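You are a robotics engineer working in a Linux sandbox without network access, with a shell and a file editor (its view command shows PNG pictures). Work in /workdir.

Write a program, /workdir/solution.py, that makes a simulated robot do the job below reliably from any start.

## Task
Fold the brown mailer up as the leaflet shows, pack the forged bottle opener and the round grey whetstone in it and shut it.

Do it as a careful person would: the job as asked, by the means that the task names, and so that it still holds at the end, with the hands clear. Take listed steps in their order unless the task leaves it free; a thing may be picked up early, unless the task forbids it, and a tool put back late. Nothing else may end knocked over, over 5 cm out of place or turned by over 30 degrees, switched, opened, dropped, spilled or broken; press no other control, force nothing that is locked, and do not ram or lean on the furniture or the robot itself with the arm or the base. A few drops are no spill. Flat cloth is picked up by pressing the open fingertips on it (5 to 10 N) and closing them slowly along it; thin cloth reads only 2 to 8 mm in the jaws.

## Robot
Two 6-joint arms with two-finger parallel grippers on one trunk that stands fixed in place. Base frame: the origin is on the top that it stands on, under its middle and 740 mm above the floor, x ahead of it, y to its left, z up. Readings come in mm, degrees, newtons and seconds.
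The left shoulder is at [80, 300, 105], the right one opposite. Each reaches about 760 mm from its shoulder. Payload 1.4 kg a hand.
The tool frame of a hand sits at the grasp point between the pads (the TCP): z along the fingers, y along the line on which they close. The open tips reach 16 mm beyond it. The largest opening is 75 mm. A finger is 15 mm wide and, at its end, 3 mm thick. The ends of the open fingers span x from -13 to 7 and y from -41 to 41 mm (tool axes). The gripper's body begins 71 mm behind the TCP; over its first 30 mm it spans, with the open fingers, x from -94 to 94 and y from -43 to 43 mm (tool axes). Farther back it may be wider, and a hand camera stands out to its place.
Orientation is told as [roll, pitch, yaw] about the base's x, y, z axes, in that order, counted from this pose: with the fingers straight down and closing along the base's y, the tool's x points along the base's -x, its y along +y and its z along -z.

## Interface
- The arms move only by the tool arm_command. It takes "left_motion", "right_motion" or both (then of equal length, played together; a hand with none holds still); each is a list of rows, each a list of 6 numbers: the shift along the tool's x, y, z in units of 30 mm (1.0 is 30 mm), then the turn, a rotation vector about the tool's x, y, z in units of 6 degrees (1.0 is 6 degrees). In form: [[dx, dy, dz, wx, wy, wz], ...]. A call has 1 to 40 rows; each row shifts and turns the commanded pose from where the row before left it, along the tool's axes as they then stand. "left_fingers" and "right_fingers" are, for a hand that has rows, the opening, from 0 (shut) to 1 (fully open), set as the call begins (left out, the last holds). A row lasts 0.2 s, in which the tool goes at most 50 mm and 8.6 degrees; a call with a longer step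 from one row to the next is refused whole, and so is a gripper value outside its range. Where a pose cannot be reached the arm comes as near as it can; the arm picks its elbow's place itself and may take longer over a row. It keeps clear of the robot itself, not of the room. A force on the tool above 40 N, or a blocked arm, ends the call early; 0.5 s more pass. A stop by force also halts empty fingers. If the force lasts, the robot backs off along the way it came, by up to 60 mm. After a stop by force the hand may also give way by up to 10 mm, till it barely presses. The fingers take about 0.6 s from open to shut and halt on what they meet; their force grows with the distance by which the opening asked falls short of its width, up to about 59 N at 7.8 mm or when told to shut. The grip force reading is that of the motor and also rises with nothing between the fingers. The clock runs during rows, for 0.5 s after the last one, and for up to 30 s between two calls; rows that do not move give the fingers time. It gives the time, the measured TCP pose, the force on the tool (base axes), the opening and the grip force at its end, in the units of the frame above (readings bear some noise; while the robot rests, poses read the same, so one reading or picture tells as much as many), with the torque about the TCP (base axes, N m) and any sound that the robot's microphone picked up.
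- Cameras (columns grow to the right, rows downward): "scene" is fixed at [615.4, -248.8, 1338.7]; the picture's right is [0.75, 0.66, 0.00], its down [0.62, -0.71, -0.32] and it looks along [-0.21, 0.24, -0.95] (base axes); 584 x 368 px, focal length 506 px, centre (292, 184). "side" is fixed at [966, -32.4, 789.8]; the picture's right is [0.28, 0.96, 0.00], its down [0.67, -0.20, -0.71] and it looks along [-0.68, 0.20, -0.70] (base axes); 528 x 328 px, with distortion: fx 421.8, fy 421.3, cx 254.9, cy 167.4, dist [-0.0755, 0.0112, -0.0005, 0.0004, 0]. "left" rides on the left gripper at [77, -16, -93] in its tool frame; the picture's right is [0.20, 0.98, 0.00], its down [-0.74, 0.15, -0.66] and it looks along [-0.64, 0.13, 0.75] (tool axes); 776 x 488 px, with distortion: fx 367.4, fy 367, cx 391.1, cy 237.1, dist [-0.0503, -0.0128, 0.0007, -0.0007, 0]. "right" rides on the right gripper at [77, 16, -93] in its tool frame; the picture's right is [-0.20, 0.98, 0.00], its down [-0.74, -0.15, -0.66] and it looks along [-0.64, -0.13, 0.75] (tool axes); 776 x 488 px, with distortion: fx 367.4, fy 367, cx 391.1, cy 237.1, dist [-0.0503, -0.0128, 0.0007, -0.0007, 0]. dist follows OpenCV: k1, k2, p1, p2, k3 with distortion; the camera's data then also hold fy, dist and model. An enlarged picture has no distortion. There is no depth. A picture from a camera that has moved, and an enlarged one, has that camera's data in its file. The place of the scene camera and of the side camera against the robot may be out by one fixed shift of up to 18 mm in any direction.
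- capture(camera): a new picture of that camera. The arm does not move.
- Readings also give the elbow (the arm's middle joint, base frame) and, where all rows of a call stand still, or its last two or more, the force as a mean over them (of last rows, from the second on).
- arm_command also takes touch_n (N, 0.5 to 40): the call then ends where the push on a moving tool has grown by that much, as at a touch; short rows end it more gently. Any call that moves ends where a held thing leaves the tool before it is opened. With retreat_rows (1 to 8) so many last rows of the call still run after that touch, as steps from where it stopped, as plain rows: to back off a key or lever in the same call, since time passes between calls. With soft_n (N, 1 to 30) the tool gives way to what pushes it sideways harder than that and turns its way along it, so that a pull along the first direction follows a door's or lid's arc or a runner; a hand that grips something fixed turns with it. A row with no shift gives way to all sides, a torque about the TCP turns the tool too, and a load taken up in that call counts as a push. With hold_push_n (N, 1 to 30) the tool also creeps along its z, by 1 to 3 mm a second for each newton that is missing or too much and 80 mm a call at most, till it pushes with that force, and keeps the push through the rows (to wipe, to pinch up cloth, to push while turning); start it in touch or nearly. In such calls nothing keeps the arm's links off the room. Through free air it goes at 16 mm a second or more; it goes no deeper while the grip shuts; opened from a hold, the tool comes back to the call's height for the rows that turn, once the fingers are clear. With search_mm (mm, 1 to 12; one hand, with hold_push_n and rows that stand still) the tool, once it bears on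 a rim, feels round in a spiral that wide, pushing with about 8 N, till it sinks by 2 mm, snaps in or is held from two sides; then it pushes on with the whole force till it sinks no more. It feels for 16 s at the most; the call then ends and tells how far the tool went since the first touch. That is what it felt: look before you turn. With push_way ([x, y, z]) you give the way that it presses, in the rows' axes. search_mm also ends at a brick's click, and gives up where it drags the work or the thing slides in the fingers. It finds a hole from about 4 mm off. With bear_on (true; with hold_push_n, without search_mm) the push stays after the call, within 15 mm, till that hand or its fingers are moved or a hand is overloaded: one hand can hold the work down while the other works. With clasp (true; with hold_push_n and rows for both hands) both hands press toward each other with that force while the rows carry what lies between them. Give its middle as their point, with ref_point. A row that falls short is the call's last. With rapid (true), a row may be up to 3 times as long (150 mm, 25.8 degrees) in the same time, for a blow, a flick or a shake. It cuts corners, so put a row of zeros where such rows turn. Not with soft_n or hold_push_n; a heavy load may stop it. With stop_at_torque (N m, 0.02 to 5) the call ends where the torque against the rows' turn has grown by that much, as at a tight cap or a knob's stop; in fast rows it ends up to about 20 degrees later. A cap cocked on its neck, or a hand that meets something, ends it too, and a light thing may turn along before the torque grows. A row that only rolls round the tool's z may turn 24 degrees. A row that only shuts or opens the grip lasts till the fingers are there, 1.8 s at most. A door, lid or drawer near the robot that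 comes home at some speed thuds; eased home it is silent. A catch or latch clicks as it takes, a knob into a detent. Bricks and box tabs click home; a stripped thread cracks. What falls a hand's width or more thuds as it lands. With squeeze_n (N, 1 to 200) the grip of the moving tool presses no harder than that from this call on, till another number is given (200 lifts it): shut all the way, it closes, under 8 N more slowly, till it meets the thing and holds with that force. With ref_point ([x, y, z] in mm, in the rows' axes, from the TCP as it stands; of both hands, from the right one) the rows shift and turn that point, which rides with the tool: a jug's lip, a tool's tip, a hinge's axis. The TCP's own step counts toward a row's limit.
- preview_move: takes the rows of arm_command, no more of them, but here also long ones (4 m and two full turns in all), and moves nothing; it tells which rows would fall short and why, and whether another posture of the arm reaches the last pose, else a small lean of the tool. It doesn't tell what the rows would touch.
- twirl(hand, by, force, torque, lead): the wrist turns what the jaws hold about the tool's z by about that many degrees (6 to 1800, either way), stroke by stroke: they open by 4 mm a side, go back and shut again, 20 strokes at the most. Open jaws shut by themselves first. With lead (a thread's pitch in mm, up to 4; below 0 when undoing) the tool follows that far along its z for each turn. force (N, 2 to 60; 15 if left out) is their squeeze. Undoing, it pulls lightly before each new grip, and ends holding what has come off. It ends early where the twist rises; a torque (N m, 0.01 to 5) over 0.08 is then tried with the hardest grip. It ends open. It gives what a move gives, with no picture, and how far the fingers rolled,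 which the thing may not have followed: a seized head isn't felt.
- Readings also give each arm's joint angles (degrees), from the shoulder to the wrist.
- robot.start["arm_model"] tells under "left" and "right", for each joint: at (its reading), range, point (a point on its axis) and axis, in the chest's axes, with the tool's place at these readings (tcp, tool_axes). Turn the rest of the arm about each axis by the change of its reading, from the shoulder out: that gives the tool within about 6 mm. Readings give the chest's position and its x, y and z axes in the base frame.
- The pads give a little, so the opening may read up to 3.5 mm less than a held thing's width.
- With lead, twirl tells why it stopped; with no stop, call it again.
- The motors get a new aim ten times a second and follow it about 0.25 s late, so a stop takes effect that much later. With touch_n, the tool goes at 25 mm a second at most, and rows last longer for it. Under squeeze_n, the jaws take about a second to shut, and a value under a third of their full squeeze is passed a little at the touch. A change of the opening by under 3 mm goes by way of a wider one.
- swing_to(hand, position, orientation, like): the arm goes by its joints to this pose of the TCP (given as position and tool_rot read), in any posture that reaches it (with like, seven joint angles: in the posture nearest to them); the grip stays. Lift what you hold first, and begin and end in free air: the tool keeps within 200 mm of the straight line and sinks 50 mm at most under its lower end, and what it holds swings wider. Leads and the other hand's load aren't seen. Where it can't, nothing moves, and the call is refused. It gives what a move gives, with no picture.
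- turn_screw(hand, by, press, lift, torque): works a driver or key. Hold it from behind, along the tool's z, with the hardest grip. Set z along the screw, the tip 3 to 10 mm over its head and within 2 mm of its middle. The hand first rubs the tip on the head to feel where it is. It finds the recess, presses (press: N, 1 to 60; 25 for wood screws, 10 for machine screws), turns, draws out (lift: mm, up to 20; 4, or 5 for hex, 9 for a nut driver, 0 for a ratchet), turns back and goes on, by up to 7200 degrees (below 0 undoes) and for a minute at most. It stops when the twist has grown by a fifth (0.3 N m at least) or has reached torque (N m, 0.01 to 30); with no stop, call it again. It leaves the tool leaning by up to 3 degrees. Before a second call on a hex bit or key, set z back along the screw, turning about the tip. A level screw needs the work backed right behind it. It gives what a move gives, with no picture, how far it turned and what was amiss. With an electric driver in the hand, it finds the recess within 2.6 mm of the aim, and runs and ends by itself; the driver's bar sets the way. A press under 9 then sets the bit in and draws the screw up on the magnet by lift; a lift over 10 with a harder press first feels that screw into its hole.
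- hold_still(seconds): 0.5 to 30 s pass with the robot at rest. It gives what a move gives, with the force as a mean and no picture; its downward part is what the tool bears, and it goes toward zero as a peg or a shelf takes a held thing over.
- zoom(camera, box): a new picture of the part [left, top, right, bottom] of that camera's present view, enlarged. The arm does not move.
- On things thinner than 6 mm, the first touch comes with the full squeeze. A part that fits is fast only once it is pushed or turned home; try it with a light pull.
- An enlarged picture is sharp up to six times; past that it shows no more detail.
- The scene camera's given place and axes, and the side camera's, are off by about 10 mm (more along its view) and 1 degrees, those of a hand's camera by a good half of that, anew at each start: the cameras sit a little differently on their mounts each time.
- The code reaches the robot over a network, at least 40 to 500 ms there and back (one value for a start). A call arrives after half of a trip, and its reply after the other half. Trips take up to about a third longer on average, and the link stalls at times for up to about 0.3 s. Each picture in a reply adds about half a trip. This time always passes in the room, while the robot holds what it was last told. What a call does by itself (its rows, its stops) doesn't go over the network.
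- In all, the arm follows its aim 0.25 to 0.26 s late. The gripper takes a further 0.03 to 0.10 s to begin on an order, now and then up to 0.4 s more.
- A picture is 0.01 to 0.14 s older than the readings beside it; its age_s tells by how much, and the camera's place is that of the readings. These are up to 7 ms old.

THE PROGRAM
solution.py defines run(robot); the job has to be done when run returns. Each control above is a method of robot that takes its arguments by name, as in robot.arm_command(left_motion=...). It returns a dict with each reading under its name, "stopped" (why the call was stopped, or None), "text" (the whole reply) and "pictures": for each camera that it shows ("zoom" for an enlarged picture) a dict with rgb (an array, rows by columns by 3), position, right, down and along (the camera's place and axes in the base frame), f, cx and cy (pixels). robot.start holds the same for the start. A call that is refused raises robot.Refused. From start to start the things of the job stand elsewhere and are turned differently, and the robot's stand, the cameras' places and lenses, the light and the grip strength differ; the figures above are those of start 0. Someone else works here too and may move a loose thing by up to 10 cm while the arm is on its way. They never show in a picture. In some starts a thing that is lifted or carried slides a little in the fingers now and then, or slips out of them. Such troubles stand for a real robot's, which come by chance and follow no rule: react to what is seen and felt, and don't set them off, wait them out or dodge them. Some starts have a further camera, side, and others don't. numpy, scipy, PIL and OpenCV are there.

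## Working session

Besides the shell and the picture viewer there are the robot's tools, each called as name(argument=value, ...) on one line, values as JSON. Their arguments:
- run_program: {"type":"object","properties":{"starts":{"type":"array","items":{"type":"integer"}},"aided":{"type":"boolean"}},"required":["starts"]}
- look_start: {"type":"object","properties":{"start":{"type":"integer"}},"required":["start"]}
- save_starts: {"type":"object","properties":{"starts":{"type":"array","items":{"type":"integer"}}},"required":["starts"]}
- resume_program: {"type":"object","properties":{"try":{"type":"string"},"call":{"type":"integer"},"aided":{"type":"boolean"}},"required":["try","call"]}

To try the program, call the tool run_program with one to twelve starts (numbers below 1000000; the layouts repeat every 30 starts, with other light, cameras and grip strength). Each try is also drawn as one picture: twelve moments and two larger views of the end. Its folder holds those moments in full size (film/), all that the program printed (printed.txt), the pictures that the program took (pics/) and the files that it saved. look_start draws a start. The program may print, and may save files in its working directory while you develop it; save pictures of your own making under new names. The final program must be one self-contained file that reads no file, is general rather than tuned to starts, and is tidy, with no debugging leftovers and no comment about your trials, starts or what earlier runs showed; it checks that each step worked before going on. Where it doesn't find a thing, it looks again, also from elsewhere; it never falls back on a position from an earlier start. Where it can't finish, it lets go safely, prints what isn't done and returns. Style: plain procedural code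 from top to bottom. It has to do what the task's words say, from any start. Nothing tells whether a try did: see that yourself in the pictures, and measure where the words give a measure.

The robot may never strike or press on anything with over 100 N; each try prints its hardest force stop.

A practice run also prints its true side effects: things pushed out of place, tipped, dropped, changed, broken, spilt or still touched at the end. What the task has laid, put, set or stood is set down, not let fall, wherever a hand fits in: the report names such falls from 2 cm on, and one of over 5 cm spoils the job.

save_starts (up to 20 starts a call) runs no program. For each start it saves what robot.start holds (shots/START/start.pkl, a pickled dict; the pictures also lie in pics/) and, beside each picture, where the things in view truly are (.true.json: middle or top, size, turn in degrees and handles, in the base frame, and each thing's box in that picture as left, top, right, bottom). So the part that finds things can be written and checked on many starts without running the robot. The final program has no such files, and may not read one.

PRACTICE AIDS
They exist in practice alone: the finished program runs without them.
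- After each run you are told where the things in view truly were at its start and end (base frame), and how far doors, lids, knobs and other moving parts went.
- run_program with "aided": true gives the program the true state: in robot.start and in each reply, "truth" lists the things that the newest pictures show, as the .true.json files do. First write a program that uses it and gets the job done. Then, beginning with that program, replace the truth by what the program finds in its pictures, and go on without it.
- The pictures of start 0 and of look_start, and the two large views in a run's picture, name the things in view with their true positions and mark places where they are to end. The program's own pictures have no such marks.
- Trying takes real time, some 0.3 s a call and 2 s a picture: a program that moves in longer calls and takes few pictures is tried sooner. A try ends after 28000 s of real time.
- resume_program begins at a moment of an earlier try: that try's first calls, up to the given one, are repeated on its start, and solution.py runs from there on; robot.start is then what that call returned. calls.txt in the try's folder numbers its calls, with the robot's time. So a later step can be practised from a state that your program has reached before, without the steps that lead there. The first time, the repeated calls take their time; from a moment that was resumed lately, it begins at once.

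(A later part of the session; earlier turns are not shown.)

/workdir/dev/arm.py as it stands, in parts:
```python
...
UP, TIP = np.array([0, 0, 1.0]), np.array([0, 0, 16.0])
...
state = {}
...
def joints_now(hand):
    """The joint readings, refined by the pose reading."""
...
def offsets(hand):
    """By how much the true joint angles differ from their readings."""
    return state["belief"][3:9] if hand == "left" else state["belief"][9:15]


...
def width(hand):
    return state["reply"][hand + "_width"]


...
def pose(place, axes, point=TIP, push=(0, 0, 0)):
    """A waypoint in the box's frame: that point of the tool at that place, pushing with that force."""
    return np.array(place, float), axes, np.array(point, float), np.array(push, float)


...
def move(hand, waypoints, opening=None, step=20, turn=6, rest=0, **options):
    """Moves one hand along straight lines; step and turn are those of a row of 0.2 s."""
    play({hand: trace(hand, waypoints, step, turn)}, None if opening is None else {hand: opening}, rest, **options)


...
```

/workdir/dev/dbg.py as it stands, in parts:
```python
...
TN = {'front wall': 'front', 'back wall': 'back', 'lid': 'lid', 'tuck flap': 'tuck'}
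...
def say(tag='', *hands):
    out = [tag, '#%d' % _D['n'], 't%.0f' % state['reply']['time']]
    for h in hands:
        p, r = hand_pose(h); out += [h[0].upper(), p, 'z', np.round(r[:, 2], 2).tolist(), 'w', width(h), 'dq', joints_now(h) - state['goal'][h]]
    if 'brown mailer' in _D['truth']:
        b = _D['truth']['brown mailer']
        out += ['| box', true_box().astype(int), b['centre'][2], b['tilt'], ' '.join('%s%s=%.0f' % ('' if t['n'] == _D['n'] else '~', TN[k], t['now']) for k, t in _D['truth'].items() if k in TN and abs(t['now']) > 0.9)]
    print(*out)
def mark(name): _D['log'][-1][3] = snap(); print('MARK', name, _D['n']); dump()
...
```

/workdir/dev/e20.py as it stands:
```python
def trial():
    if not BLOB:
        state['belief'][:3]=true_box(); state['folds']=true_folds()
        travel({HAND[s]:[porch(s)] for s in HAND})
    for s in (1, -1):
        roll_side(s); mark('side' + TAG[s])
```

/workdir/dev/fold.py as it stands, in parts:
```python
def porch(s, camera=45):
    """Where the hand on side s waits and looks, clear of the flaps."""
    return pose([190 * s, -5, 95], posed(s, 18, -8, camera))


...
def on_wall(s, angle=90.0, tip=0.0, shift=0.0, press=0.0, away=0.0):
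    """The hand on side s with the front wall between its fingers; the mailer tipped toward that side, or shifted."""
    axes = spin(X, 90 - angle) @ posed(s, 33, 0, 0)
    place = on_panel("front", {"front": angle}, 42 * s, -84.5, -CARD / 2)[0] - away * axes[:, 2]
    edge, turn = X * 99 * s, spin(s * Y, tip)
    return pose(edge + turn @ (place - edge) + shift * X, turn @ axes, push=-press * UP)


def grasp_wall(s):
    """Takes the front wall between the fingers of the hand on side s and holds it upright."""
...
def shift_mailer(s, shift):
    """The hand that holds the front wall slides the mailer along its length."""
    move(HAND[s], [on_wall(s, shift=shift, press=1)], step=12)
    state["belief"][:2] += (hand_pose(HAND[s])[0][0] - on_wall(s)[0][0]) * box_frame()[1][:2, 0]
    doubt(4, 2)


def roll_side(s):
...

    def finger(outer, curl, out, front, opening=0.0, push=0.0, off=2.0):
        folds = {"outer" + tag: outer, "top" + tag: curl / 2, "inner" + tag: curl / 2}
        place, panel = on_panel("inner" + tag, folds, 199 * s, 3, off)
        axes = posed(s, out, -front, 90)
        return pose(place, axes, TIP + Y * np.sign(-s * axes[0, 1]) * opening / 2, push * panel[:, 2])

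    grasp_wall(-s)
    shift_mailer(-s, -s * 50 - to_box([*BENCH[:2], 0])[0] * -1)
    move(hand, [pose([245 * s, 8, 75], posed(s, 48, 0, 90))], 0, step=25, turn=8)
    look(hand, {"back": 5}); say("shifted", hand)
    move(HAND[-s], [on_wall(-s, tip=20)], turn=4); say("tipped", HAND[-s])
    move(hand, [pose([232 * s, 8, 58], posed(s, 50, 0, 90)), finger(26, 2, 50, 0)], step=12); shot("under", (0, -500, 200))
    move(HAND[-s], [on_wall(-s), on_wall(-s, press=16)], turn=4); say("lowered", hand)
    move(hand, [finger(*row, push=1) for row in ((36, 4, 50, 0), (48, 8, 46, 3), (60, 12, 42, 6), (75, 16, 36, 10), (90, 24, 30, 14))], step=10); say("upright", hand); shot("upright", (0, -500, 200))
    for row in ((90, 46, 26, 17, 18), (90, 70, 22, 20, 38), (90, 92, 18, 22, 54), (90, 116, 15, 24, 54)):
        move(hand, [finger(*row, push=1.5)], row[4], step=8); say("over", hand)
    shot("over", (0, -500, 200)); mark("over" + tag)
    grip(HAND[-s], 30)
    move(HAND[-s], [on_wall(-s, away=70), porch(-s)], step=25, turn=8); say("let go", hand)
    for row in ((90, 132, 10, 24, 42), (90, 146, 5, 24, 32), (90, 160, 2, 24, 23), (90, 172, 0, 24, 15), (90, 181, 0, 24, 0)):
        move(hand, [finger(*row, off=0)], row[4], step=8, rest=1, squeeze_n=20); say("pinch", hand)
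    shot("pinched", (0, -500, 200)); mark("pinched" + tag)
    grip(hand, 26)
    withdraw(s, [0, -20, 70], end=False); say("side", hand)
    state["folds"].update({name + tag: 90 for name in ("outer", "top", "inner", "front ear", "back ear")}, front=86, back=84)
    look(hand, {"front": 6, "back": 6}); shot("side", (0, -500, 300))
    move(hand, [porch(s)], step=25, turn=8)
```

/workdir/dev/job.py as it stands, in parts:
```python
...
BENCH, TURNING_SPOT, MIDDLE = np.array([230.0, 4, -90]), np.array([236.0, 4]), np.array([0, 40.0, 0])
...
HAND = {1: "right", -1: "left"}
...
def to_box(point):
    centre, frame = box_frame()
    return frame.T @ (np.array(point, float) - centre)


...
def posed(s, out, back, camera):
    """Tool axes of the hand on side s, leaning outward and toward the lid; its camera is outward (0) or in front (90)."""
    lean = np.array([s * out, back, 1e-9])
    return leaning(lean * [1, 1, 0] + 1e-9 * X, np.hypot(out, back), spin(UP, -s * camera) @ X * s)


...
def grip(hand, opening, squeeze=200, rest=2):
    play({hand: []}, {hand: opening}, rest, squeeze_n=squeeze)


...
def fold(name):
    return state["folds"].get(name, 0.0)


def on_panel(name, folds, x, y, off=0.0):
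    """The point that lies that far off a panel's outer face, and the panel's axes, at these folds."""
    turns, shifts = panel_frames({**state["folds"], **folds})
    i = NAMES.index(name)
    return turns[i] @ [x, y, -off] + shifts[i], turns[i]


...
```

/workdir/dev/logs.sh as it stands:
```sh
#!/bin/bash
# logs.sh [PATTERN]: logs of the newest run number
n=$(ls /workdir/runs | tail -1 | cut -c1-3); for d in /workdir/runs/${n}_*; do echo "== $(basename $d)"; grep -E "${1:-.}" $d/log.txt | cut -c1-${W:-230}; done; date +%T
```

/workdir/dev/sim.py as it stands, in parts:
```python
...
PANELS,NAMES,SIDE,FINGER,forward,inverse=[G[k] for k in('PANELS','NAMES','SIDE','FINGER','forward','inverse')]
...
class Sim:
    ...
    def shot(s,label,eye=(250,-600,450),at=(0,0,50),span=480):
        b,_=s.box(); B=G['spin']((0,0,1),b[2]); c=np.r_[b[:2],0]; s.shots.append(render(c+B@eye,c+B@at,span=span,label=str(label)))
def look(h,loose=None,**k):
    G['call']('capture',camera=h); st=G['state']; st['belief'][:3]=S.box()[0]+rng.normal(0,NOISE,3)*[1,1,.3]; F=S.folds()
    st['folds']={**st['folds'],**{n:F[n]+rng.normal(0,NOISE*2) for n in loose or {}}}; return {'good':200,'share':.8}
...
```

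View /workdir/tmp/a.png

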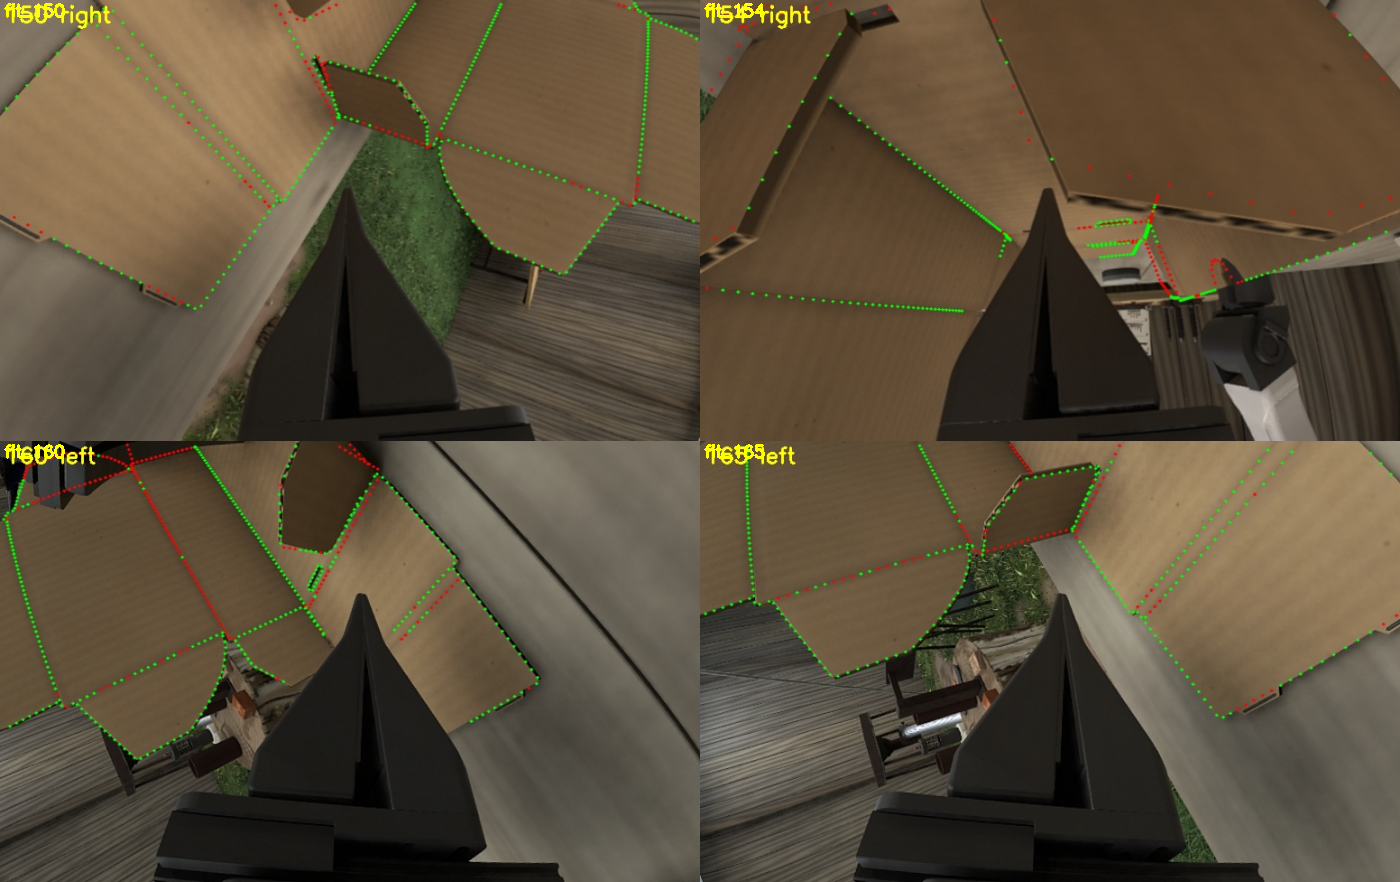

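```bash
cd /workdir; python3 - <<'E'
s=open('dev/fold.py').read()
a=s.index('    move(hand, [finger(*row, push=1) for row in ((36, 4'); b=s.index('    shot("over", (0, -500, 200)); mark("over" + tag)')
s=s[:a]+'''    move(hand, [finger(*row, push=1) for row in ((36, 4, 50, 0), (48, 8, 46, 3), (60, 12, 42, 6))], step=10)
    move(hand, [finger(*row, 70, 1) for row in ((75, 16, 38, 10), (92, 24, 34, 14))], 70, step=14); say("upright", hand); shot("upright", (0, -500, 200))
    for row in ((96, 46, 30, 17), (96, 70, 28, 20), (96, 96, 26, 22)):
        move(hand, [finger(*row, 70, 1.5)], step=8); say("over", hand)
    shot("over", (0, -500, 200))
    for row in ((94, 104, 24, 22, 56), (92, 116, 20, 24, 44)):
        move(hand, [finger(*row, push=1.5)], row[4], step=8); say("caught", hand)
'''+s[b:]
s=s.replace('((90, 132, 10, 24, 42), (90, 146, 5, 24, 32), (90, 160, 2, 24, 23), (90, 172, 0, 24, 15), (90, 181, 0, 24, 0))','((90, 132, 12, 24, 38), (90, 146, 6, 24, 30), (90, 160, 2, 24, 22), (90, 172, 0, 24, 15), (90, 181, 0, 24, 0))')
open('dev/fold.py','w').write(s)
E
python3 dev/build.py e20; python3 dev/sim.py 245 4 -90 front=72 back=78 front_ear=78 back_ear=78 | cut -c1-260
```

```text
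holding #6 t12 L [-42.3 -48.9  33.6] z [0.54, 0.02, -0.84] w 2.6 dq [-0.  -0.  -0.  -0.3  0.9 -0.2] | box [249   4 -89] 1 0 front=89 back=66 lid=-2 front ear+=76 back ear+=76 front ear-=76 back ear-=76
shifted #9 t17 R [245.6  11.2  74.9] z [-0.74, -0.01, -0.67] w 0 dq [ 0.  -0.  -0.   0.   0.1 -0. ] | box [244  54 -90] 1 0 ~front=90 ~back=66 ~lid=-2 ~front ear+=75 ~back ear+=75 ~front ear-=75 ~back ear-=75
tipped #10 t19 L [-57.1 -48.5  51.6] z [0.8, 0.01, -0.61] w 2.6 dq [ 0.  -0.1 -0.1 -0.5  0.7 -0.4] | box [248  60 -90] 34 19 front=88 back=67 lid=-2 front ear+=75 back ear+=75 outer-=19 front ear-=76 back ear-=75
lowered #12 t24 R [190.6   3.1  42.3] z [-0.76, 0.0, -0.65] w 0 dq [ 0.  -0.   0.1 -0.2  0.4  0. ] | box [246  52 -90] 1 0 front=89 back=65 lid=-3 outer+=14 top+=18 inner+=15 front ear+=75 back ear+=74 outer-=4 front ear-=75 back ear-=74
upright #14 t28 R [110.1   5.2  81. ] z [-0.56, 0.23, -0.8] w 70.0 dq [ 0.1  0.1  0.  -0.3 -0.3  0. ] | box [247  53 -90] 1 0 front=89 back=65 lid=-3 outer+=5 top+=19 inner+=16 front ear+=76 back ear+=74 outer-=4 front ear-=75 back ear-=74
over #15 t30 R [94.6  3.9 70.4] z [-0.49, 0.27, -0.83] w 70.0 dq [ 0.1  0.2  0.2  0.1 -0.1 -0.1] | box [247  53 -90] 1 0 front=89 back=65 lid=-3 outer+=5 top+=19 inner+=15 front ear+=76 back ear+=73 outer-=3 front ear-=75 back ear-=73
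over #16 t31 R [90.1  2.7 55.3] z [-0.44, 0.32, -0.84] w 70.0 dq [ 0.   0.3  0.3  0.9  0.2 -0.2] | box [247  53 -90] 1 0 front=89 back=65 lid=-3 outer+=5 top+=18 inner+=15 front ear+=76 back ear+=73 outer-=3 front ear-=74 back ear-=73
over #17 t33 R [91.5  1.9 37.5] z [-0.4, 0.35, -0.85] w 70.0 dq [-0.   0.3  0.4  1.5  0.5 -0.3] | box [247  53 -90] 1 0 front=89 back=65 lid=-3 outer+=4 top+=18 inner+=14 front ear+=76 back ear+=73 outer-=3 front ear-=74 back ear-=73
caught #18 t34 R [88.7  1.2 37.7] z [-0.36, 0.35, -0.86] w 56.0 dq [-0.1  0.3  0.5  1.5  0.5 -0.3] | box [247  53 -90] 1 0 front=89 back=65 lid=-3 outer+=4 top+=17 inner+=14 front ear+=75 back ear+=73 outer-=3 front ear-=74 back ear-=73
caught #19 t35 R [88.4  0.6 35.6] z [-0.3, 0.38, -0.87] w 44.0 dq [-0.1  0.3  0.5  1.7  0.5 -0.4] | box [247  53 -90] 1 0 front=89 back=65 lid=-3 outer+=4 top+=17 inner+=13 front ear+=76 back ear+=73 outer-=3 front ear-=74 back ear-=73
MARK over+ 19
let go #21 t41 R [88.1  0.7 35.8] z [-0.29, 0.38, -0.87] w 44.0 dq [-0.   0.4  0.4  1.7  0.6 -0.3] | box [236  70 -93] 1 0 front=69 back=66 lid=-4 top+=16 inner+=12 front ear+=75 back ear+=73 front ear-=72 back ear-=73
pinch #22 t43 R [83.7  3.8 37.3] z [-0.2, 0.4, -0.89] w 38.0 dq [ 0.  0. -0.  0.  0.  0.] | box [236  70 -93] 1 0 front=68 back=66 lid=-4 top+=15 inner+=12 front ear+=74 back ear+=72 front ear-=72 back ear-=72
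pinch #23 t46 R [86.   3.3 33. ] z [-0.1, 0.41, -0.91] w 30.0 dq [ 0.  0. -0.  0.  0.  0.] | box [236  70 -93] 1 0 front=67 back=66 lid=-4 top+=15 inner+=11 front ear+=74 back ear+=72 front ear-=72 back ear-=72
pinch #24 t49 R [89.3  3.1 29.2] z [-0.03, 0.41, -0.91] w 22.0 dq [ 0.  0. -0.  0.  0.  0.] | box [236  70 -93] 1 0 front=66 back=65 lid=-4 top+=15 inner+=11 front ear+=74 back ear+=72 front ear-=72 back ear-=72
pinch #25 t51 R [92.7  3.  26.8] z [-0.0, 0.41, -0.91] w 15.0 dq [ 0.  0. -0.  0.  0.  0.] | box [236  70 -93] 1 0 front=66 back=65 lid=-4 top+=14 inner+=11 front ear+=74 back ear+=72 front ear-=72 back ear-=72
pinch #26 t54 R [88.5  4.7 26.7] z [-0.01, 0.41, -0.91] w 2.7 dq [-0.  -0.1 -0.1 -0.4  0.2  0.5] | box [239  62 -92] 1 0 front=66 back=66 lid=-4 top+=14 inner+=10 front ear+=73 back ear+=88 front ear-=72 back ear-=72
MARK pinched+ 26
side #28 t58 R [ 89.8 -16.6  95.9] z [-0.0, 0.41, -0.91] w 26.0 dq [-0.   0.   0.  -0.1 -0.  -0. ] | box [239  62 -92] 1 0 front=65 back=66 lid=-4 top+=14 inner+=10 front ear+=73 back ear+=78 front ear-=72 back ear-=72
MARK side+ 30
holding #35 t70 R [ 41.7 -49.   33.3] z [-0.54, 0.02, -0.84] w 2.7 dq [-0.   0.1  0.  -0.4  0.9 -0. ] | box [244  62 -93] 1 0 front=89 back=66 lid=-4 top+=13 inner+=10 front ear+=72 back ear+=75 front ear-=71 back ear-=72
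shifted #38 t76 L [-245.8    7.8   74.9] z [0.74, -0.0, -0.67] w 0 dq [ 0.  -0.  -0.   0.   0.1 -0.1] | box [235 -46 -92] 1 0 ~front=90 ~back=65 ~lid=-4 ~top+=13 ~inner+=9 ~front ear+=72 ~back ear+=74 ~front ear-=71 ~back ear-=71
tipped #39 t78 R [ 57.  -48.8  52. ] z [-0.8, 0.02, -0.6] w 2.7 dq [ 0.  -0.1 -0.2 -0.3  0.8 -0.4] | box [239 -52 -92] 34 19 front=88 back=66 lid=-4 outer+=19 top+=13 inner+=9 front ear+=74 back ear+=74 front ear-=71 back ear-=71
   SIM SELF 14 right cam/right link1
lowered #41 t83 L [-189.7    2.8   43.2] z [0.77, 0.0, -0.64] w 0 dq [ 0.  -0.   0.2 -0.2 -0.   0. ] | box [238 -43 -92] 1 0 front=89 back=64 lid=-4 outer+=4 top+=13 inner+=9 front ear+=75 back ear+=74 outer-=12 top-=23 inner-=17 front ear-=72 back ear-=71
   SIM SELF 14 right cam/right link1
   SIM SELF 14 right cam/right link1
upright #43 t87 L [-110.1    5.1   80.9] z [0.56, 0.23, -0.8] w 70.0 dq [ 0.1  0.1  0.  -0.3 -0.3  0. ] | box [238 -44 -92] 1 0 front=89 back=64 lid=-4 outer+=4 top+=13 inner+=9 front ear+=74 back ear+=73 outer-=7 top-=19 inner-=16 front ear-=73 back ear-=71
   SIM SELF 14 right cam/right link1
over #44 t89 L [-94.5   3.8  70.5] z [0.49, 0.27, -0.83] w 70.0 dq [ 0.1  0.2  0.2  0.1 -0.1 -0.1] | box [238 -44 -92] 1 0 front=89 back=64 lid=-4 outer+=3 top+=13 inner+=9 front ear+=74 back ear+=73 outer-=6 top-=19 inner-=15 front ear-=73 back ear-=71
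   SIM SELF 14 right cam/right link1
over #45 t90 L [-89.9   2.5  55.5] z [0.44, 0.32, -0.84] w 70.0 dq [ 0.   0.3  0.3  0.8  0.3 -0.2] | box [237 -44 -92] 1 0 front=89 back=64 lid=-4 outer+=3 top+=13 inner+=9 front ear+=74 back ear+=73 outer-=6 top-=18 inner-=15 front ear-=73 back ear-=71
   SIM SELF 14 right cam/right link1
over #46 t92 L [-91.    1.7  37.8] z [0.4, 0.35, -0.85] w 70.0 dq [-0.1  0.3  0.4  1.4  0.6 -0.3] | box [237 -45 -92] 1 0 front=89 back=64 lid=-4 outer+=3 top+=13 inner+=9 front ear+=74 back ear+=73 outer-=6 top-=18 inner-=14 front ear-=73 back ear-=71
   SIM SELF 14 right cam/right link1
caught #47 t93 L [-88.2   0.9  37.9] z [0.36, 0.35, -0.86] w 56.0 dq [-0.1  0.3  0.5  1.5  0.6 -0.3] | box [237 -45 -92] 1 0 front=89 back=64 lid=-4 outer+=3 top+=13 inner+=9 front ear+=74 back ear+=73 outer-=6 top-=18 inner-=14 front ear-=73 back ear-=71
   SIM SELF 14 right cam/right link1
caught #48 t94 L [-88.    0.3  35.7] z [0.3, 0.38, -0.87] w 44.0 dq [-0.1  0.3  0.5  1.6  0.6 -0.4] | box [237 -45 -92] 1 0 front=89 back=64 lid=-4 outer+=2 top+=13 inner+=9 front ear+=74 back ear+=73 outer-=5 top-=17 inner-=14 front ear-=75 back ear-=71
MARK over- 48
   SIM SELF 14 right cam/right link1
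let go #50 t100 L [-87.6   0.4  36. ] z [0.3, 0.38, -0.87] w 44.0 dq [-0.   0.4  0.4  1.7  0.7 -0.3] | box [226 -63 -90] 1 0 front=69 back=66 lid=-4 top+=13 inner+=9 front ear+=73 back ear+=72 outer-=2 top-=16 inner-=12 front ear-=74 back ear-=71
pinch #51 t102 L [-83.7   3.8  37.3] z [0.2, 0.4, -0.89] w 38.0 dq [ 0.  0. -0.  0.  0.  0.] | box [226 -63 -90] 1 0 front=68 back=65 lid=-4 top+=13 inner+=9 front ear+=73 back ear+=72 outer-=1 top-=16 inner-=12 front ear-=74 back ear-=71
pinch #52 t105 L [-86.    3.3  33. ] z [0.1, 0.41, -0.91] w 30.0 dq [ 0.  0. -0.  0.  0.  0.] | box [226 -63 -90] 1 0 front=67 back=65 lid=-4 top+=13 inner+=9 front ear+=73 back ear+=72 outer-=1 top-=15 inner-=11 front ear-=73 back ear-=71
pinch #53 t108 L [-89.3   3.1  29.2] z [0.03, 0.41, -0.91] w 22.0 dq [ 0.  0. -0.  0.  0.  0.] | box [226 -63 -90] 1 0 front=67 back=65 lid=-4 top+=13 inner+=9 front ear+=72 back ear+=72 outer-=1 top-=15 inner-=11 front ear-=73 back ear-=71
pinch #54 t110 L [-92.7   3.   26.8] z [0.0, 0.41, -0.91] w 15.0 dq [ 0.  0. -0.  0.  0.  0.] | box [226 -63 -90] 1 0 front=66 back=65 lid=-4 top+=13 inner+=9 front ear+=72 back ear+=72 top-=15 inner-=11 front ear-=73 back ear-=71
pinch #55 t113 L [-88.6   4.9  26.8] z [0.01, 0.41, -0.91] w 2.7 dq [-0.  -0.1 -0.1 -0.4  0.2  0.5] | box [230 -54 -90] 1 0 front=66 back=66 lid=-4 top+=13 inner+=9 front ear+=72 back ear+=72 top-=14 inner-=11 front ear-=73 back ear-=88
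MARK pinched- 55
side #57 t117 L [-90.6 -17.1  95.2] z [0.0, 0.41, -0.91] w 26.0 dq [-0.   0.   0.  -0.1 -0.  -0. ] | box [230 -54 -90] 1 0 front=65 back=66 lid=-4 top+=13 inner+=9 front ear+=72 back ear+=72 top-=14 inner-=10 front ear-=73 back ear-=78
MARK side- 59
 sim 119 s, real 14 s
```

View /workdir/tmp/s.png

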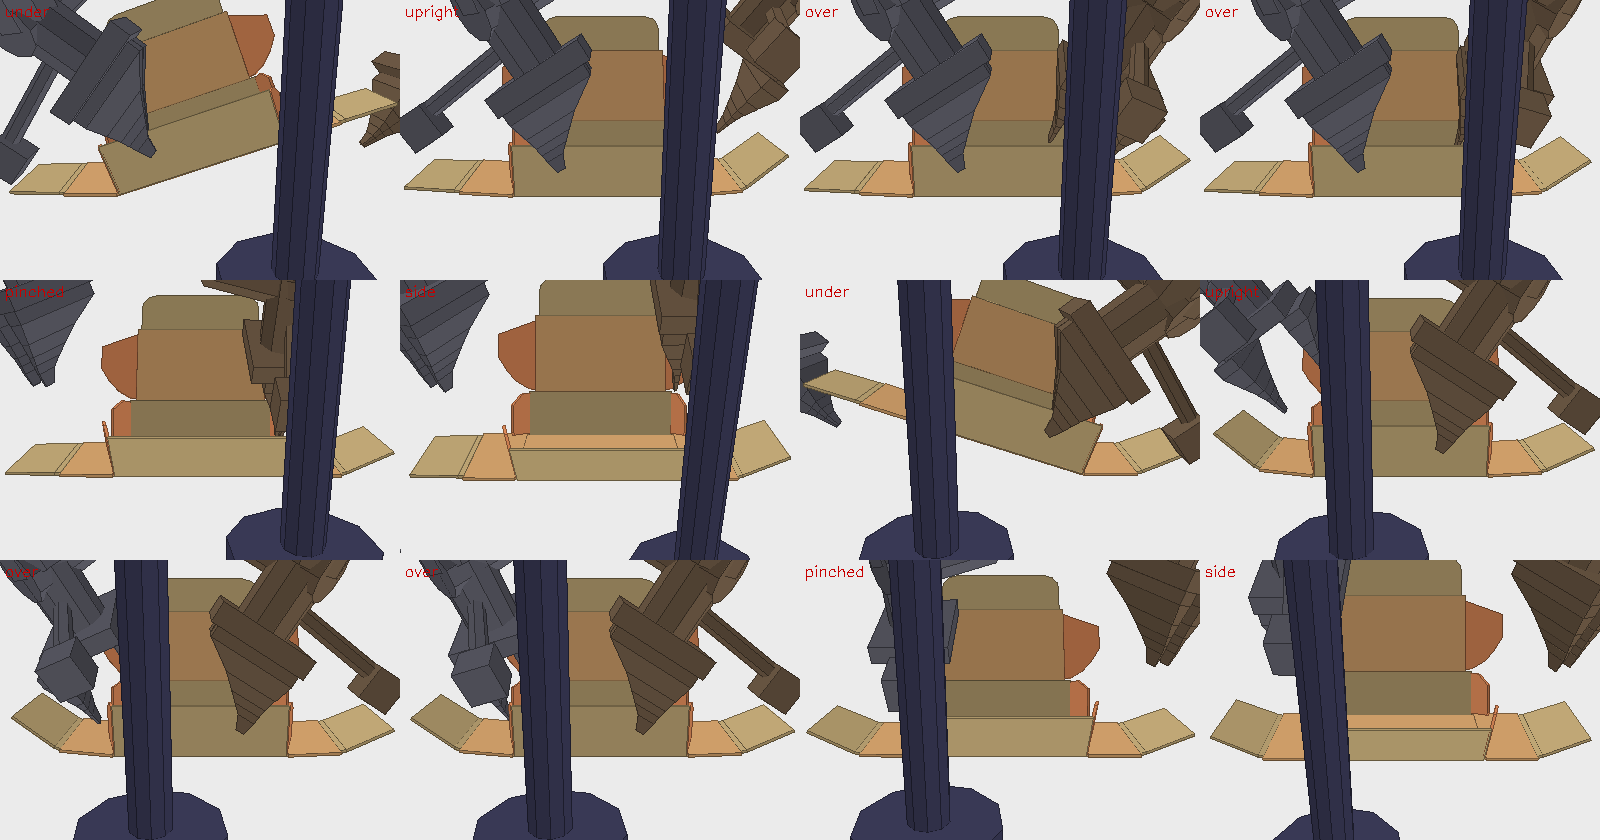

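```bash
cd /workdir; python3 - <<'E'
s=open('dev/fold.py').read()
a=s.index('    def finger(outer, curl'); b=s.index('    grip(hand, 26)')
s=s[:a]+'''    def finger(outer, curl, out, front, opening=60.0, push=0.0, off=2.0):
        folds = {"outer" + tag: outer, "top" + tag: curl * 0.55, "inner" + tag: curl * 0.45}
        place, panel = on_panel("inner" + tag, folds, 194 * s, 3, off)
        axes = posed(s, out, -front, 90)
        return pose(place, axes, TIP + Y * np.sign(-s * axes[0, 1]) * opening / 2, push * panel[:, 2])

    grasp_wall(-s)
    shift_mailer(-s, -s * 50 + to_box([*BENCH[:2], 0])[0])
    start = finger(34, 24, 42, 0)
    move(hand, [pose([255 * s, 5, 85], *start[1:3])], 60, step=25, turn=8)
    look(hand, {"back": 5}); say("shifted", hand)
    move(HAND[-s], [on_wall(-s, tip=23)], turn=4); say("tipped", HAND[-s])
    move(hand, [pose([230 * s, 5, 66], *start[1:3]), start], step=12); shot("under", (0, -500, 200))
    move(HAND[-s], [on_wall(-s), on_wall(-s, press=16)], turn=4); say("lowered", hand); shot("lowered", (0, -500, 200))
    for rows in (((46, 30, 42, 3), (60, 35, 40, 6)), ((75, 40, 36, 10), (90, 46, 32, 14))):
        move(hand, [finger(*row, push=1) for row in rows], step=10); say("upright", hand)
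    shot("upright", (0, -500, 200))
    for row in ((96, 70, 28, 20), (96, 96, 26, 22)):
        move(hand, [finger(*row, push=1.5)], step=8); say("over", hand)
    shot("over", (0, -500, 200))
    for row in ((94, 104, 24, 22, 50), (92, 116, 20, 24, 40)):
        move(hand, [finger(*row, push=1.5)], row[4], step=8); say("caught", hand)
    shot("caught", (0, -500, 200)); mark("over" + tag)
    grip(HAND[-s], 30)
    move(HAND[-s], [on_wall(-s, away=70), porch(-s)], step=25, turn=8); say("let go", hand)
    for row in ((90, 132, 12, 24, 33), (90, 146, 6, 24, 27), (90, 160, 2, 24, 20), (90, 172, 0, 24, 14), (90, 181, 0, 24, 0)):
        move(hand, [finger(*row, off=0)], row[4], step=8, rest=1, squeeze_n=20); say("pinch", hand)
    shot("pinched", (0, -500, 200)); mark("pinched" + tag)
'''+s[b:]
open('dev/fold.py','w').write(s)
s=open('dev/dbg.py').read()
s=s.replace("""'%s%s=%.0f' % ('' if t['n'] == _D['n'] else '~', TN[k], t['now'])""","""'%s%s=%.0f' % ('' if t['n'] == _D['n'] else '~', TN[k].replace('front ear', 'fe').replace('back ear', 'be'), t['now'])""")
s=s.replace("""out += [h[0].upper(), p, 'z', np.round(r[:, 2], 2).tolist(), 'w', width(h), 'dq', joints_now(h) - state['goal'][h]]""","""out += [h[0].upper(), p.round().astype(int), 'w%.0f' % width(h), 'off', (p - hand_goal(h)).round().astype(int)]""")
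s+='''def hand_goal(h):
    p, r = forward(h, state['goal'][h] + offsets(h)); return to_box(p + r @ TIP)
'''
open('dev/dbg.py','w').write(s)
E
sed -i 's/for s in (1, -1):/for s in (1,):/' dev/e20.py
python3 dev/build.py e20; python3 dev/sim.py 245 4 -90 front=78 back=84 front_ear=80 back_ear=80 | cut -c1-200
```

```text
holding #6 t12 L [-42 -50  34] w3 off [0 2 0] | box [248   3 -89] 1 0 front=89 back=76 fe+=78 be+=78 fe-=78 be-=78
shifted #9 t16 R [278   7  65] w60 off [0 0 0] | box [245  53 -90] 1 0 ~front=89 ~back=75 ~lid=-1 ~fe+=77 ~be+=77 ~fe-=77 ~be-=77
tipped #10 t19 L [-61 -50  53] w3 off [-1  3  0] | box [248  63 -90] 38 21 front=88 back=75 lid=-1 fe+=77 be+=77 outer-=21 fe-=78 be-=77
lowered #12 t24 R [194   3  41] w60 off [ 1  0 -1] | box [246  51 -90] 1 0 front=90 back=74 lid=-2 outer+=32 top+=16 inner+=13 fe+=85 be+=76 outer-=6 fe-=79 be-=76
upright #13 t26 R [153   4  69] w60 off [ 0  0 -1] | box [246  52 -90] 1 0 front=90 back=74 lid=-2 outer+=63 top+=16 inner+=13 fe+=88 be+=80 outer-=6 fe-=78 be-=76
upright #14 t28 R [104   4  72] w60 off [ 2 -1 -2] | box [246  52 -90] 1 0 front=90 back=73 lid=-2 outer+=90 top+=28 inner+=19 fe+=90 be+=90 outer-=5 fe-=78 be-=76
over #15 t30 R [93  4 57] w60 off [ 7 -2 -5] | box [245  53 -90] 1 0 front=90 back=73 lid=-2 outer+=90 top+=50 inner+=36 fe+=90 be+=92 outer-=5 fe-=78 be-=75
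over #16 t31 R [90  4 44] w60 off [ 6 -2 -4] | box [245  53 -90] 1 0 front=90 back=74 lid=-2 outer+=90 top+=61 inner+=48 fe+=90 be+=94 outer-=5 fe-=78 be-=75
caught #17 t32 R [87  3 44] w50 off [ 6 -2 -4] | box [245  53 -90] 1 0 front=90 back=74 lid=-2 outer+=87 top+=65 inner+=51 fe+=90 be+=89 outer-=5 fe-=77 be-=75
caught #18 t33 R [84  3 44] w40 off [ 3 -2 -2] | box [245  53 -90] 1 0 front=90 back=74 lid=-2 outer+=86 top+=67 inner+=55 fe+=90 be+=88 outer-=4 fe-=77 be-=75
MARK over+ 18
let go #20 t39 R [82  3 45] w40 off [ 1 -2 -1] | box [243  56 -89] 1 0 front=75 back=74 lid=-3 outer+=85 top+=64 inner+=58 fe+=88 be+=88 outer-=3 fe-=66 be-=75
pinch #21 t42 R [82  3 43] w33 off [-2  0  3] | box [243  57 -89] 1 0 front=74 back=74 lid=-3 outer+=87 top+=66 inner+=65 fe+=89 be+=89 outer-=2 fe-=67 be-=75
pinch #22 t44 R [82  5 41] w27 off [-5  1  5] | box [244  59 -89] 1 0 front=74 back=74 lid=-3 outer+=88 top+=68 inner+=75 fe+=89 be+=89 outer-=2 top-=-1 fe-=67 be-=74
pinch #23 t47 R [84  5 40] w20 off [-6  2  7] | box [245  60 -89] 1 0 front=75 back=75 lid=-3 outer+=88 top+=67 inner+=89 fe+=89 be+=89 outer-=2 top-=-1 fe-=68 be-=74
pinch #24 t49 R [85  6 38] w14 off [-8  3  7] | box [245  61 -89] 1 0 front=76 back=75 lid=-3 outer+=89 top+=68 inner+=101 fe+=89 be+=89 outer-=1 top-=-1 fe-=68 be-=74
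pinch #25 t52 R [87  6 37] w9 off [-4  3  8] | box [247  62 -90] 3 1 front=76 back=76 lid=-3 outer+=90 top+=64 inner+=116 fe+=90 be+=90 outer-=1 top-=-1 fe-=69 be-=74
MARK pinched+ 25
side #27 t57 R [ 86 -15 102] w26 off [ 1  0 -2] | box [196  47 -85] 58 45 front=76 back=75 lid=-6 outer+=88 top+=60 inner+=88 fe+=89 be+=89 outer-=11 top-=-1 fe-=69 be-=74
MARK side+ 29
 sim 59 s, real 7 s
```

View /workdir/tmp/s.png

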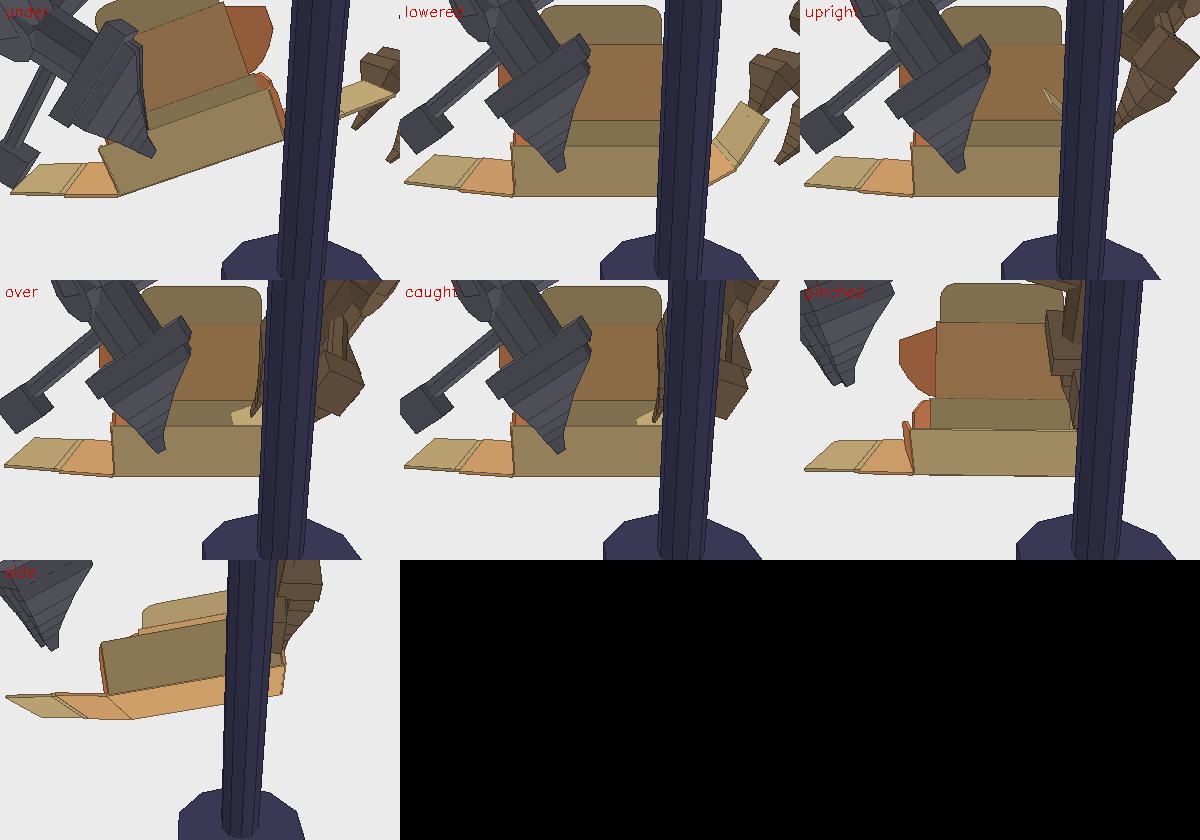

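```bash
cd /workdir; python3 - <<'E'
s=open('dev/fold.py').read()
s=s.replace('''    grip(hand, 26)
''','''    grip(hand, 26); say("opened", hand); return
''')
open('dev/fold.py','w').write(s)
E
python3 dev/build.py e20 037_start26:ears
```

```text
037_start26 call 167 arm_command
```

resume_program(try="037_start26", call=167, aided=true)

```text
start 26: the program ran to its end; ended at 338 s after 25 calls; force stops 0; side effects: post box right inner is still touched; picture: runs/038_start26/film.png
truly, at the start (base frame, mm): brown mailer middle [181.0, 28.0, 2.0], turned 66.0 degrees; forged bottle opener middle [218.0, -428.0, 9.0], turned -115.0 degrees; brown mailer inside top [177.0, 30.0, 3.0], turned 66.0 degrees; round grey whetstone middle [204.0, 360.0, 9.0], turned 132.0 degrees; brown mailer right inner wall middle [260.0, 204.0, 2.0], turned to 0.0 degrees (shut 90.0, open 0.0); brown mailer right wall top middle [247.0, 175.0, 2.0], turned to 0.0 degrees (shut 90.0, open 0.0); brown mailer right front ear middle [302.0, 103.0, 2.0], turned to -0.0 degrees (shut 90.0, open 0.0); brown mailer right outer wall middle [233.0, 145.0, 2.0], turned to -0.0 degrees (shut 90.0, open 0.0); brown mailer right back ear middle [155.0, 169.0, 2.0], turned to 0.0 degrees (shut 90.0, open 0.0); brown mailer front wall middle [255.0, -5.0, 2.0], turned to -0.0 degrees (shut 90.0, open 0.0); brown mailer right lid wing middle [77.0, 194.0, 2.0], turned to 0.0 degrees (shut 90.0, open 0.0); brown mailer left front ear middle [206.0, -112.0, 2.0], turned to -0.0 degrees (shut 90.0, open 0.0); brown mailer left inner wall middle [101.0, -148.0, 2.0], turned to 0.0 degrees (shut 90.0, open 0.0); brown mailer back wall middle [106.0, 62.0, 2.0], turned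 to -0.0 degrees (shut 90.0, open 0.0); brown mailer left wall top middle [115.0, -118.0, 2.0], turned to 0.0 degrees (shut 90.0, open 0.0); brown mailer left outer wall middle [128.0, -89.0, 2.0], turned to -0.0 degrees (shut 90.0, open 0.0)
truly, at the end (base frame, mm): brown mailer middle [249.0, 60.0, 2.0], turned -85.0 degrees; forged bottle opener middle [218.0, -428.0, 9.0], turned -115.0 degrees; brown mailer inside top [253.0, 60.0, 3.0], turned -85.0 degrees; brown mailer right wall top middle [257.0, -37.0, 63.0], turned to 49.7 degrees (shut 90.0, open 0.0); brown mailer right inner wall middle [255.0, -20.0, 40.0], turned to 101.7 degrees (shut 90.0, open 0.0); brown mailer right outer wall middle [257.0, -39.0, 31.0], turned to 88.9 degrees (shut 90.0, open 0.0); brown mailer right front ear middle [221.0, -38.0, 34.0], turned to 89.2 degrees (shut 90.0, open 0.0); brown mailer right back ear middle [294.0, -32.0, 35.0], turned to 89.1 degrees (shut 90.0, open 0.0); brown mailer front wall middle [190.0, 55.0, 30.0], turned to 78.5 degrees (shut 90.0, open 0.0); brown mailer right lid wing middle [339.0, -42.0, 108.0], turned to 0.2 degrees (shut 90.0, open 0.0); brown mailer left inner wall middle [232.0, 252.0, 6.0], turned to 1.1 degrees (shut 90.0, open 0.0); brown mailer back wall middle [309.0, 65.0, 30.0], turned to 74.5 degrees (shut 90.0, open 0.0); brown mailer left lid wing middle [321.0, 175.0, 108.0], turned to 0.3 degrees (shut 90.0, open 0.0); brown mailer left wall top middle [235.0, 220.0, 4.0], turned to 1.0 degrees (shut 90.0, open 0.0); brown mailer left front ear middle [202.0, 161.0, 33.0], turned to 62.9 degrees (shut 90.0, open 0.0); brown mailer left back ear middle [278.0, 162.0, 35.0], turned to 77.6 degrees (shut 90.0, open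 0.0)
truly, parts that move: brown mailer right inner wall turns from 90 (shut) to 0 (open) degrees: 0 at the start, 0 to 109.5 on the way, 101.7 at the end; brown mailer right wall top turns from 90 (shut) to 0 (open) degrees: 0 at the start, 0 to 68.3 on the way, 49.7 at the end; brown mailer right front ear turns from 90 (shut) to 0 (open) degrees: -0 at the start, -1.3 to 139.7 on the way, 89.2 at the end; brown mailer right outer wall turns from 90 (shut) to 0 (open) degrees: -0 at the start, -0 to 90.5 on the way, 88.9 at the end; brown mailer right back ear turns from 90 (shut) to 0 (open) degrees: 0 at the start, 0 to 137.6 on the way, 89.1 at the end; brown mailer front wall turns from 90 (shut) to 0 (open) degrees: -0 at the start, -0 to 90.9 on the way, 78.5 at the end; brown mailer right lid wing turns from 90 (shut) to 0 (open) degrees: 0 at the start, 0 to 0.2 on the way, 0.2 at the end; brown mailer left front ear turns from 90 (shut) to 0 (open) degrees: -0 at the start, -1.3 to 141 on the way, 62.9 at the end
```

```bash
cd /workdir; W=250 dev/logs.sh
```

```text
== 038_start26
   look left 169 good 279 0.66 chg [ 0.7  1.7 -0.4 -5.4  0.5 -7.7] box [241.1   1.6 -90.2] dq [ 1.5 -0.8  2.  -0.9  1.3  0.2] front=73(0)
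holding #172 t308 L [-44 -54  31] w2 off [-2 -1 -3] | box [247   3 -89] 2.0 0 front=91 fe+=78 fe-=79 be-=78 back=74 be+=77
   look right 175 good 404 0.82 chg [ 3.4  0.3 -0.6 -2.6 -5.1 -3.7] box [243.2  53.9 -88.5] dq [-0.6  0.4  0.5  0.2 -0.5 -0.2] back=75(0)
shifted #175 t312 R [277  -1  62] w59 off [ 1 -1 -1] | box [248  56 -89] 4.0 2 front=89 fe+=78 fe-=79 be-=78 back=74 ~be+=77
tipped #176 t314 L [-62 -50  55] w2 off [-2  3  2] | box [252  65 -87] 50.0 24 front=90 inner-=4 fe+=78 top-=5 fe-=79 outer-=16 be-=78 back=74 ~be+=77
lowered #178 t318 R [195   2  41] w59 off [ 2 -1 -1] | box [250  60 -86] 2.0 0 front=91 ~inner-=4 fe+=86 top-=1 fe-=79 outer-=3 be-=78 back=74 outer+=35 inner+=7 top+=8 be+=77
upright #179 t320 R [155   3  70] w59 off [ 2 -1  0] | box [250  60 -86] 2.0 0 front=91 ~inner-=4 fe+=88 top-=1 fe-=79 outer-=3 be-=78 back=74 outer+=61 inner+=7 top+=8 be+=79
upright #180 t322 R [107   3  71] w60 off [ 5 -2 -4] | box [250  60 -86] 2.0 0 front=91 ~inner-=4 fe+=90 top-=1 fe-=79 outer-=3 be-=78 back=74 outer+=90 inner+=10 top+=14 be+=90
over #181 t323 R [92  2 59] w60 off [ 6 -4 -3] | box [250  60 -86] 2.0 0 front=91 ~inner-=4 fe+=90 top-=1 fe-=79 outer-=3 be-=78 back=74 outer+=90 inner+=14 top+=61 be+=97
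over #182 t324 R [86  3 50] w60 off [ 3 -2  2] | box [250  60 -86] 2.0 0 front=91 ~inner-=4 fe+=90 top-=1 fe-=79 outer-=3 be-=78 back=74 outer+=90 inner+=34 top+=68 be+=100
caught #183 t325 R [79  3 50] w50 off [-3 -2  3] | box [250  60 -86] 2.0 0 front=91 ~inner-=4 fe+=90 top-=1 fe-=79 outer-=3 be-=78 back=74 outer+=90 inner+=39 top+=68 be+=97
caught #184 t326 R [74  5 51] w40 off [-7  1  6] | box [250  60 -86] 2.0 0 front=91 ~inner-=4 fe+=89 top-=1 fe-=79 outer-=3 be-=78 back=74 outer+=87 inner+=44 top+=68 be+=90
MARK over+ 184
let go #186 t330 R [75  6 51] w40 off [-6  1  6] | box [248  61 -85] 2.0 0 front=78 inner-=1 fe+=88 top-=1 fe-=63 ~outer-=3 ~be-=78 back=74 outer+=86 inner+=45 top+=68 be+=88
pinch #187 t332 R [76  6 47] w34 off [-9  3  7] | box [248  62 -85] 2.0 0 front=78 inner-=1 fe+=89 top-=1 fe-=63 ~outer-=3 ~be-=78 back=74 outer+=87 inner+=73 top+=60 be+=89
pinch #188 t333 R [75  7 45] w27 off [-12   3   9] | box [248  61 -85] 2.0 0 front=78 inner-=1 fe+=89 top-=1 fe-=63 ~outer-=3 ~be-=78 back=74 outer+=88 inner+=81 top+=59 be+=89
pinch #189 t334 R [77  7 44] w21 off [-13   4  11] | box [248  62 -85] 2.0 0 front=78 inner-=1 fe+=89 top-=1 fe-=63 ~outer-=3 ~be-=78 back=74 outer+=89 inner+=96 top+=55 be+=89
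pinch #190 t335 R [78  7 43] w18 off [-15   4  12] | box [248  62 -85] 2.0 0 front=78 inner-=1 fe+=89 top-=1 fe-=63 ~outer-=3 ~be-=78 back=74 outer+=89 inner+=106 top+=50 be+=89
pinch #191 t336 R [79  8 43] w17 off [-12   5  13] | box [248  62 -85] 2.0 0 front=78 inner-=1 fe+=89 top-=1 fe-=63 ~outer-=3 ~be-=78 back=74 outer+=89 inner+=110 top+=48 be+=89
MARK pinched+ 191
opened #192 t338 R [80  8 38] w26 off [-11   5   9] | box [249  60 -85] 2.0 0 front=78 inner-=1 fe+=89 top-=1 fe-=63 ~outer-=3 ~be-=78 back=74 outer+=89 inner+=102 top+=50 be+=89
MARK side+ 192
19:02:37
```

```bash
cd /workdir; ls runs/038_start26/film runs/038_start26/pics | head -40; cat runs/038_start26/printed.txt | head
```

```text
runs/038_start26/film:
00_223s.png
01_237s.png
02_237s.png
03_256s.png
04_270s.png
05_284s.png
06_284s.png
07_301s.png
08_318s.png
09_335s.png
10_335s.png
11_338s.png

runs/038_start26/pics:
209_left.json
209_left.png
215_right.json
215_right.png
```

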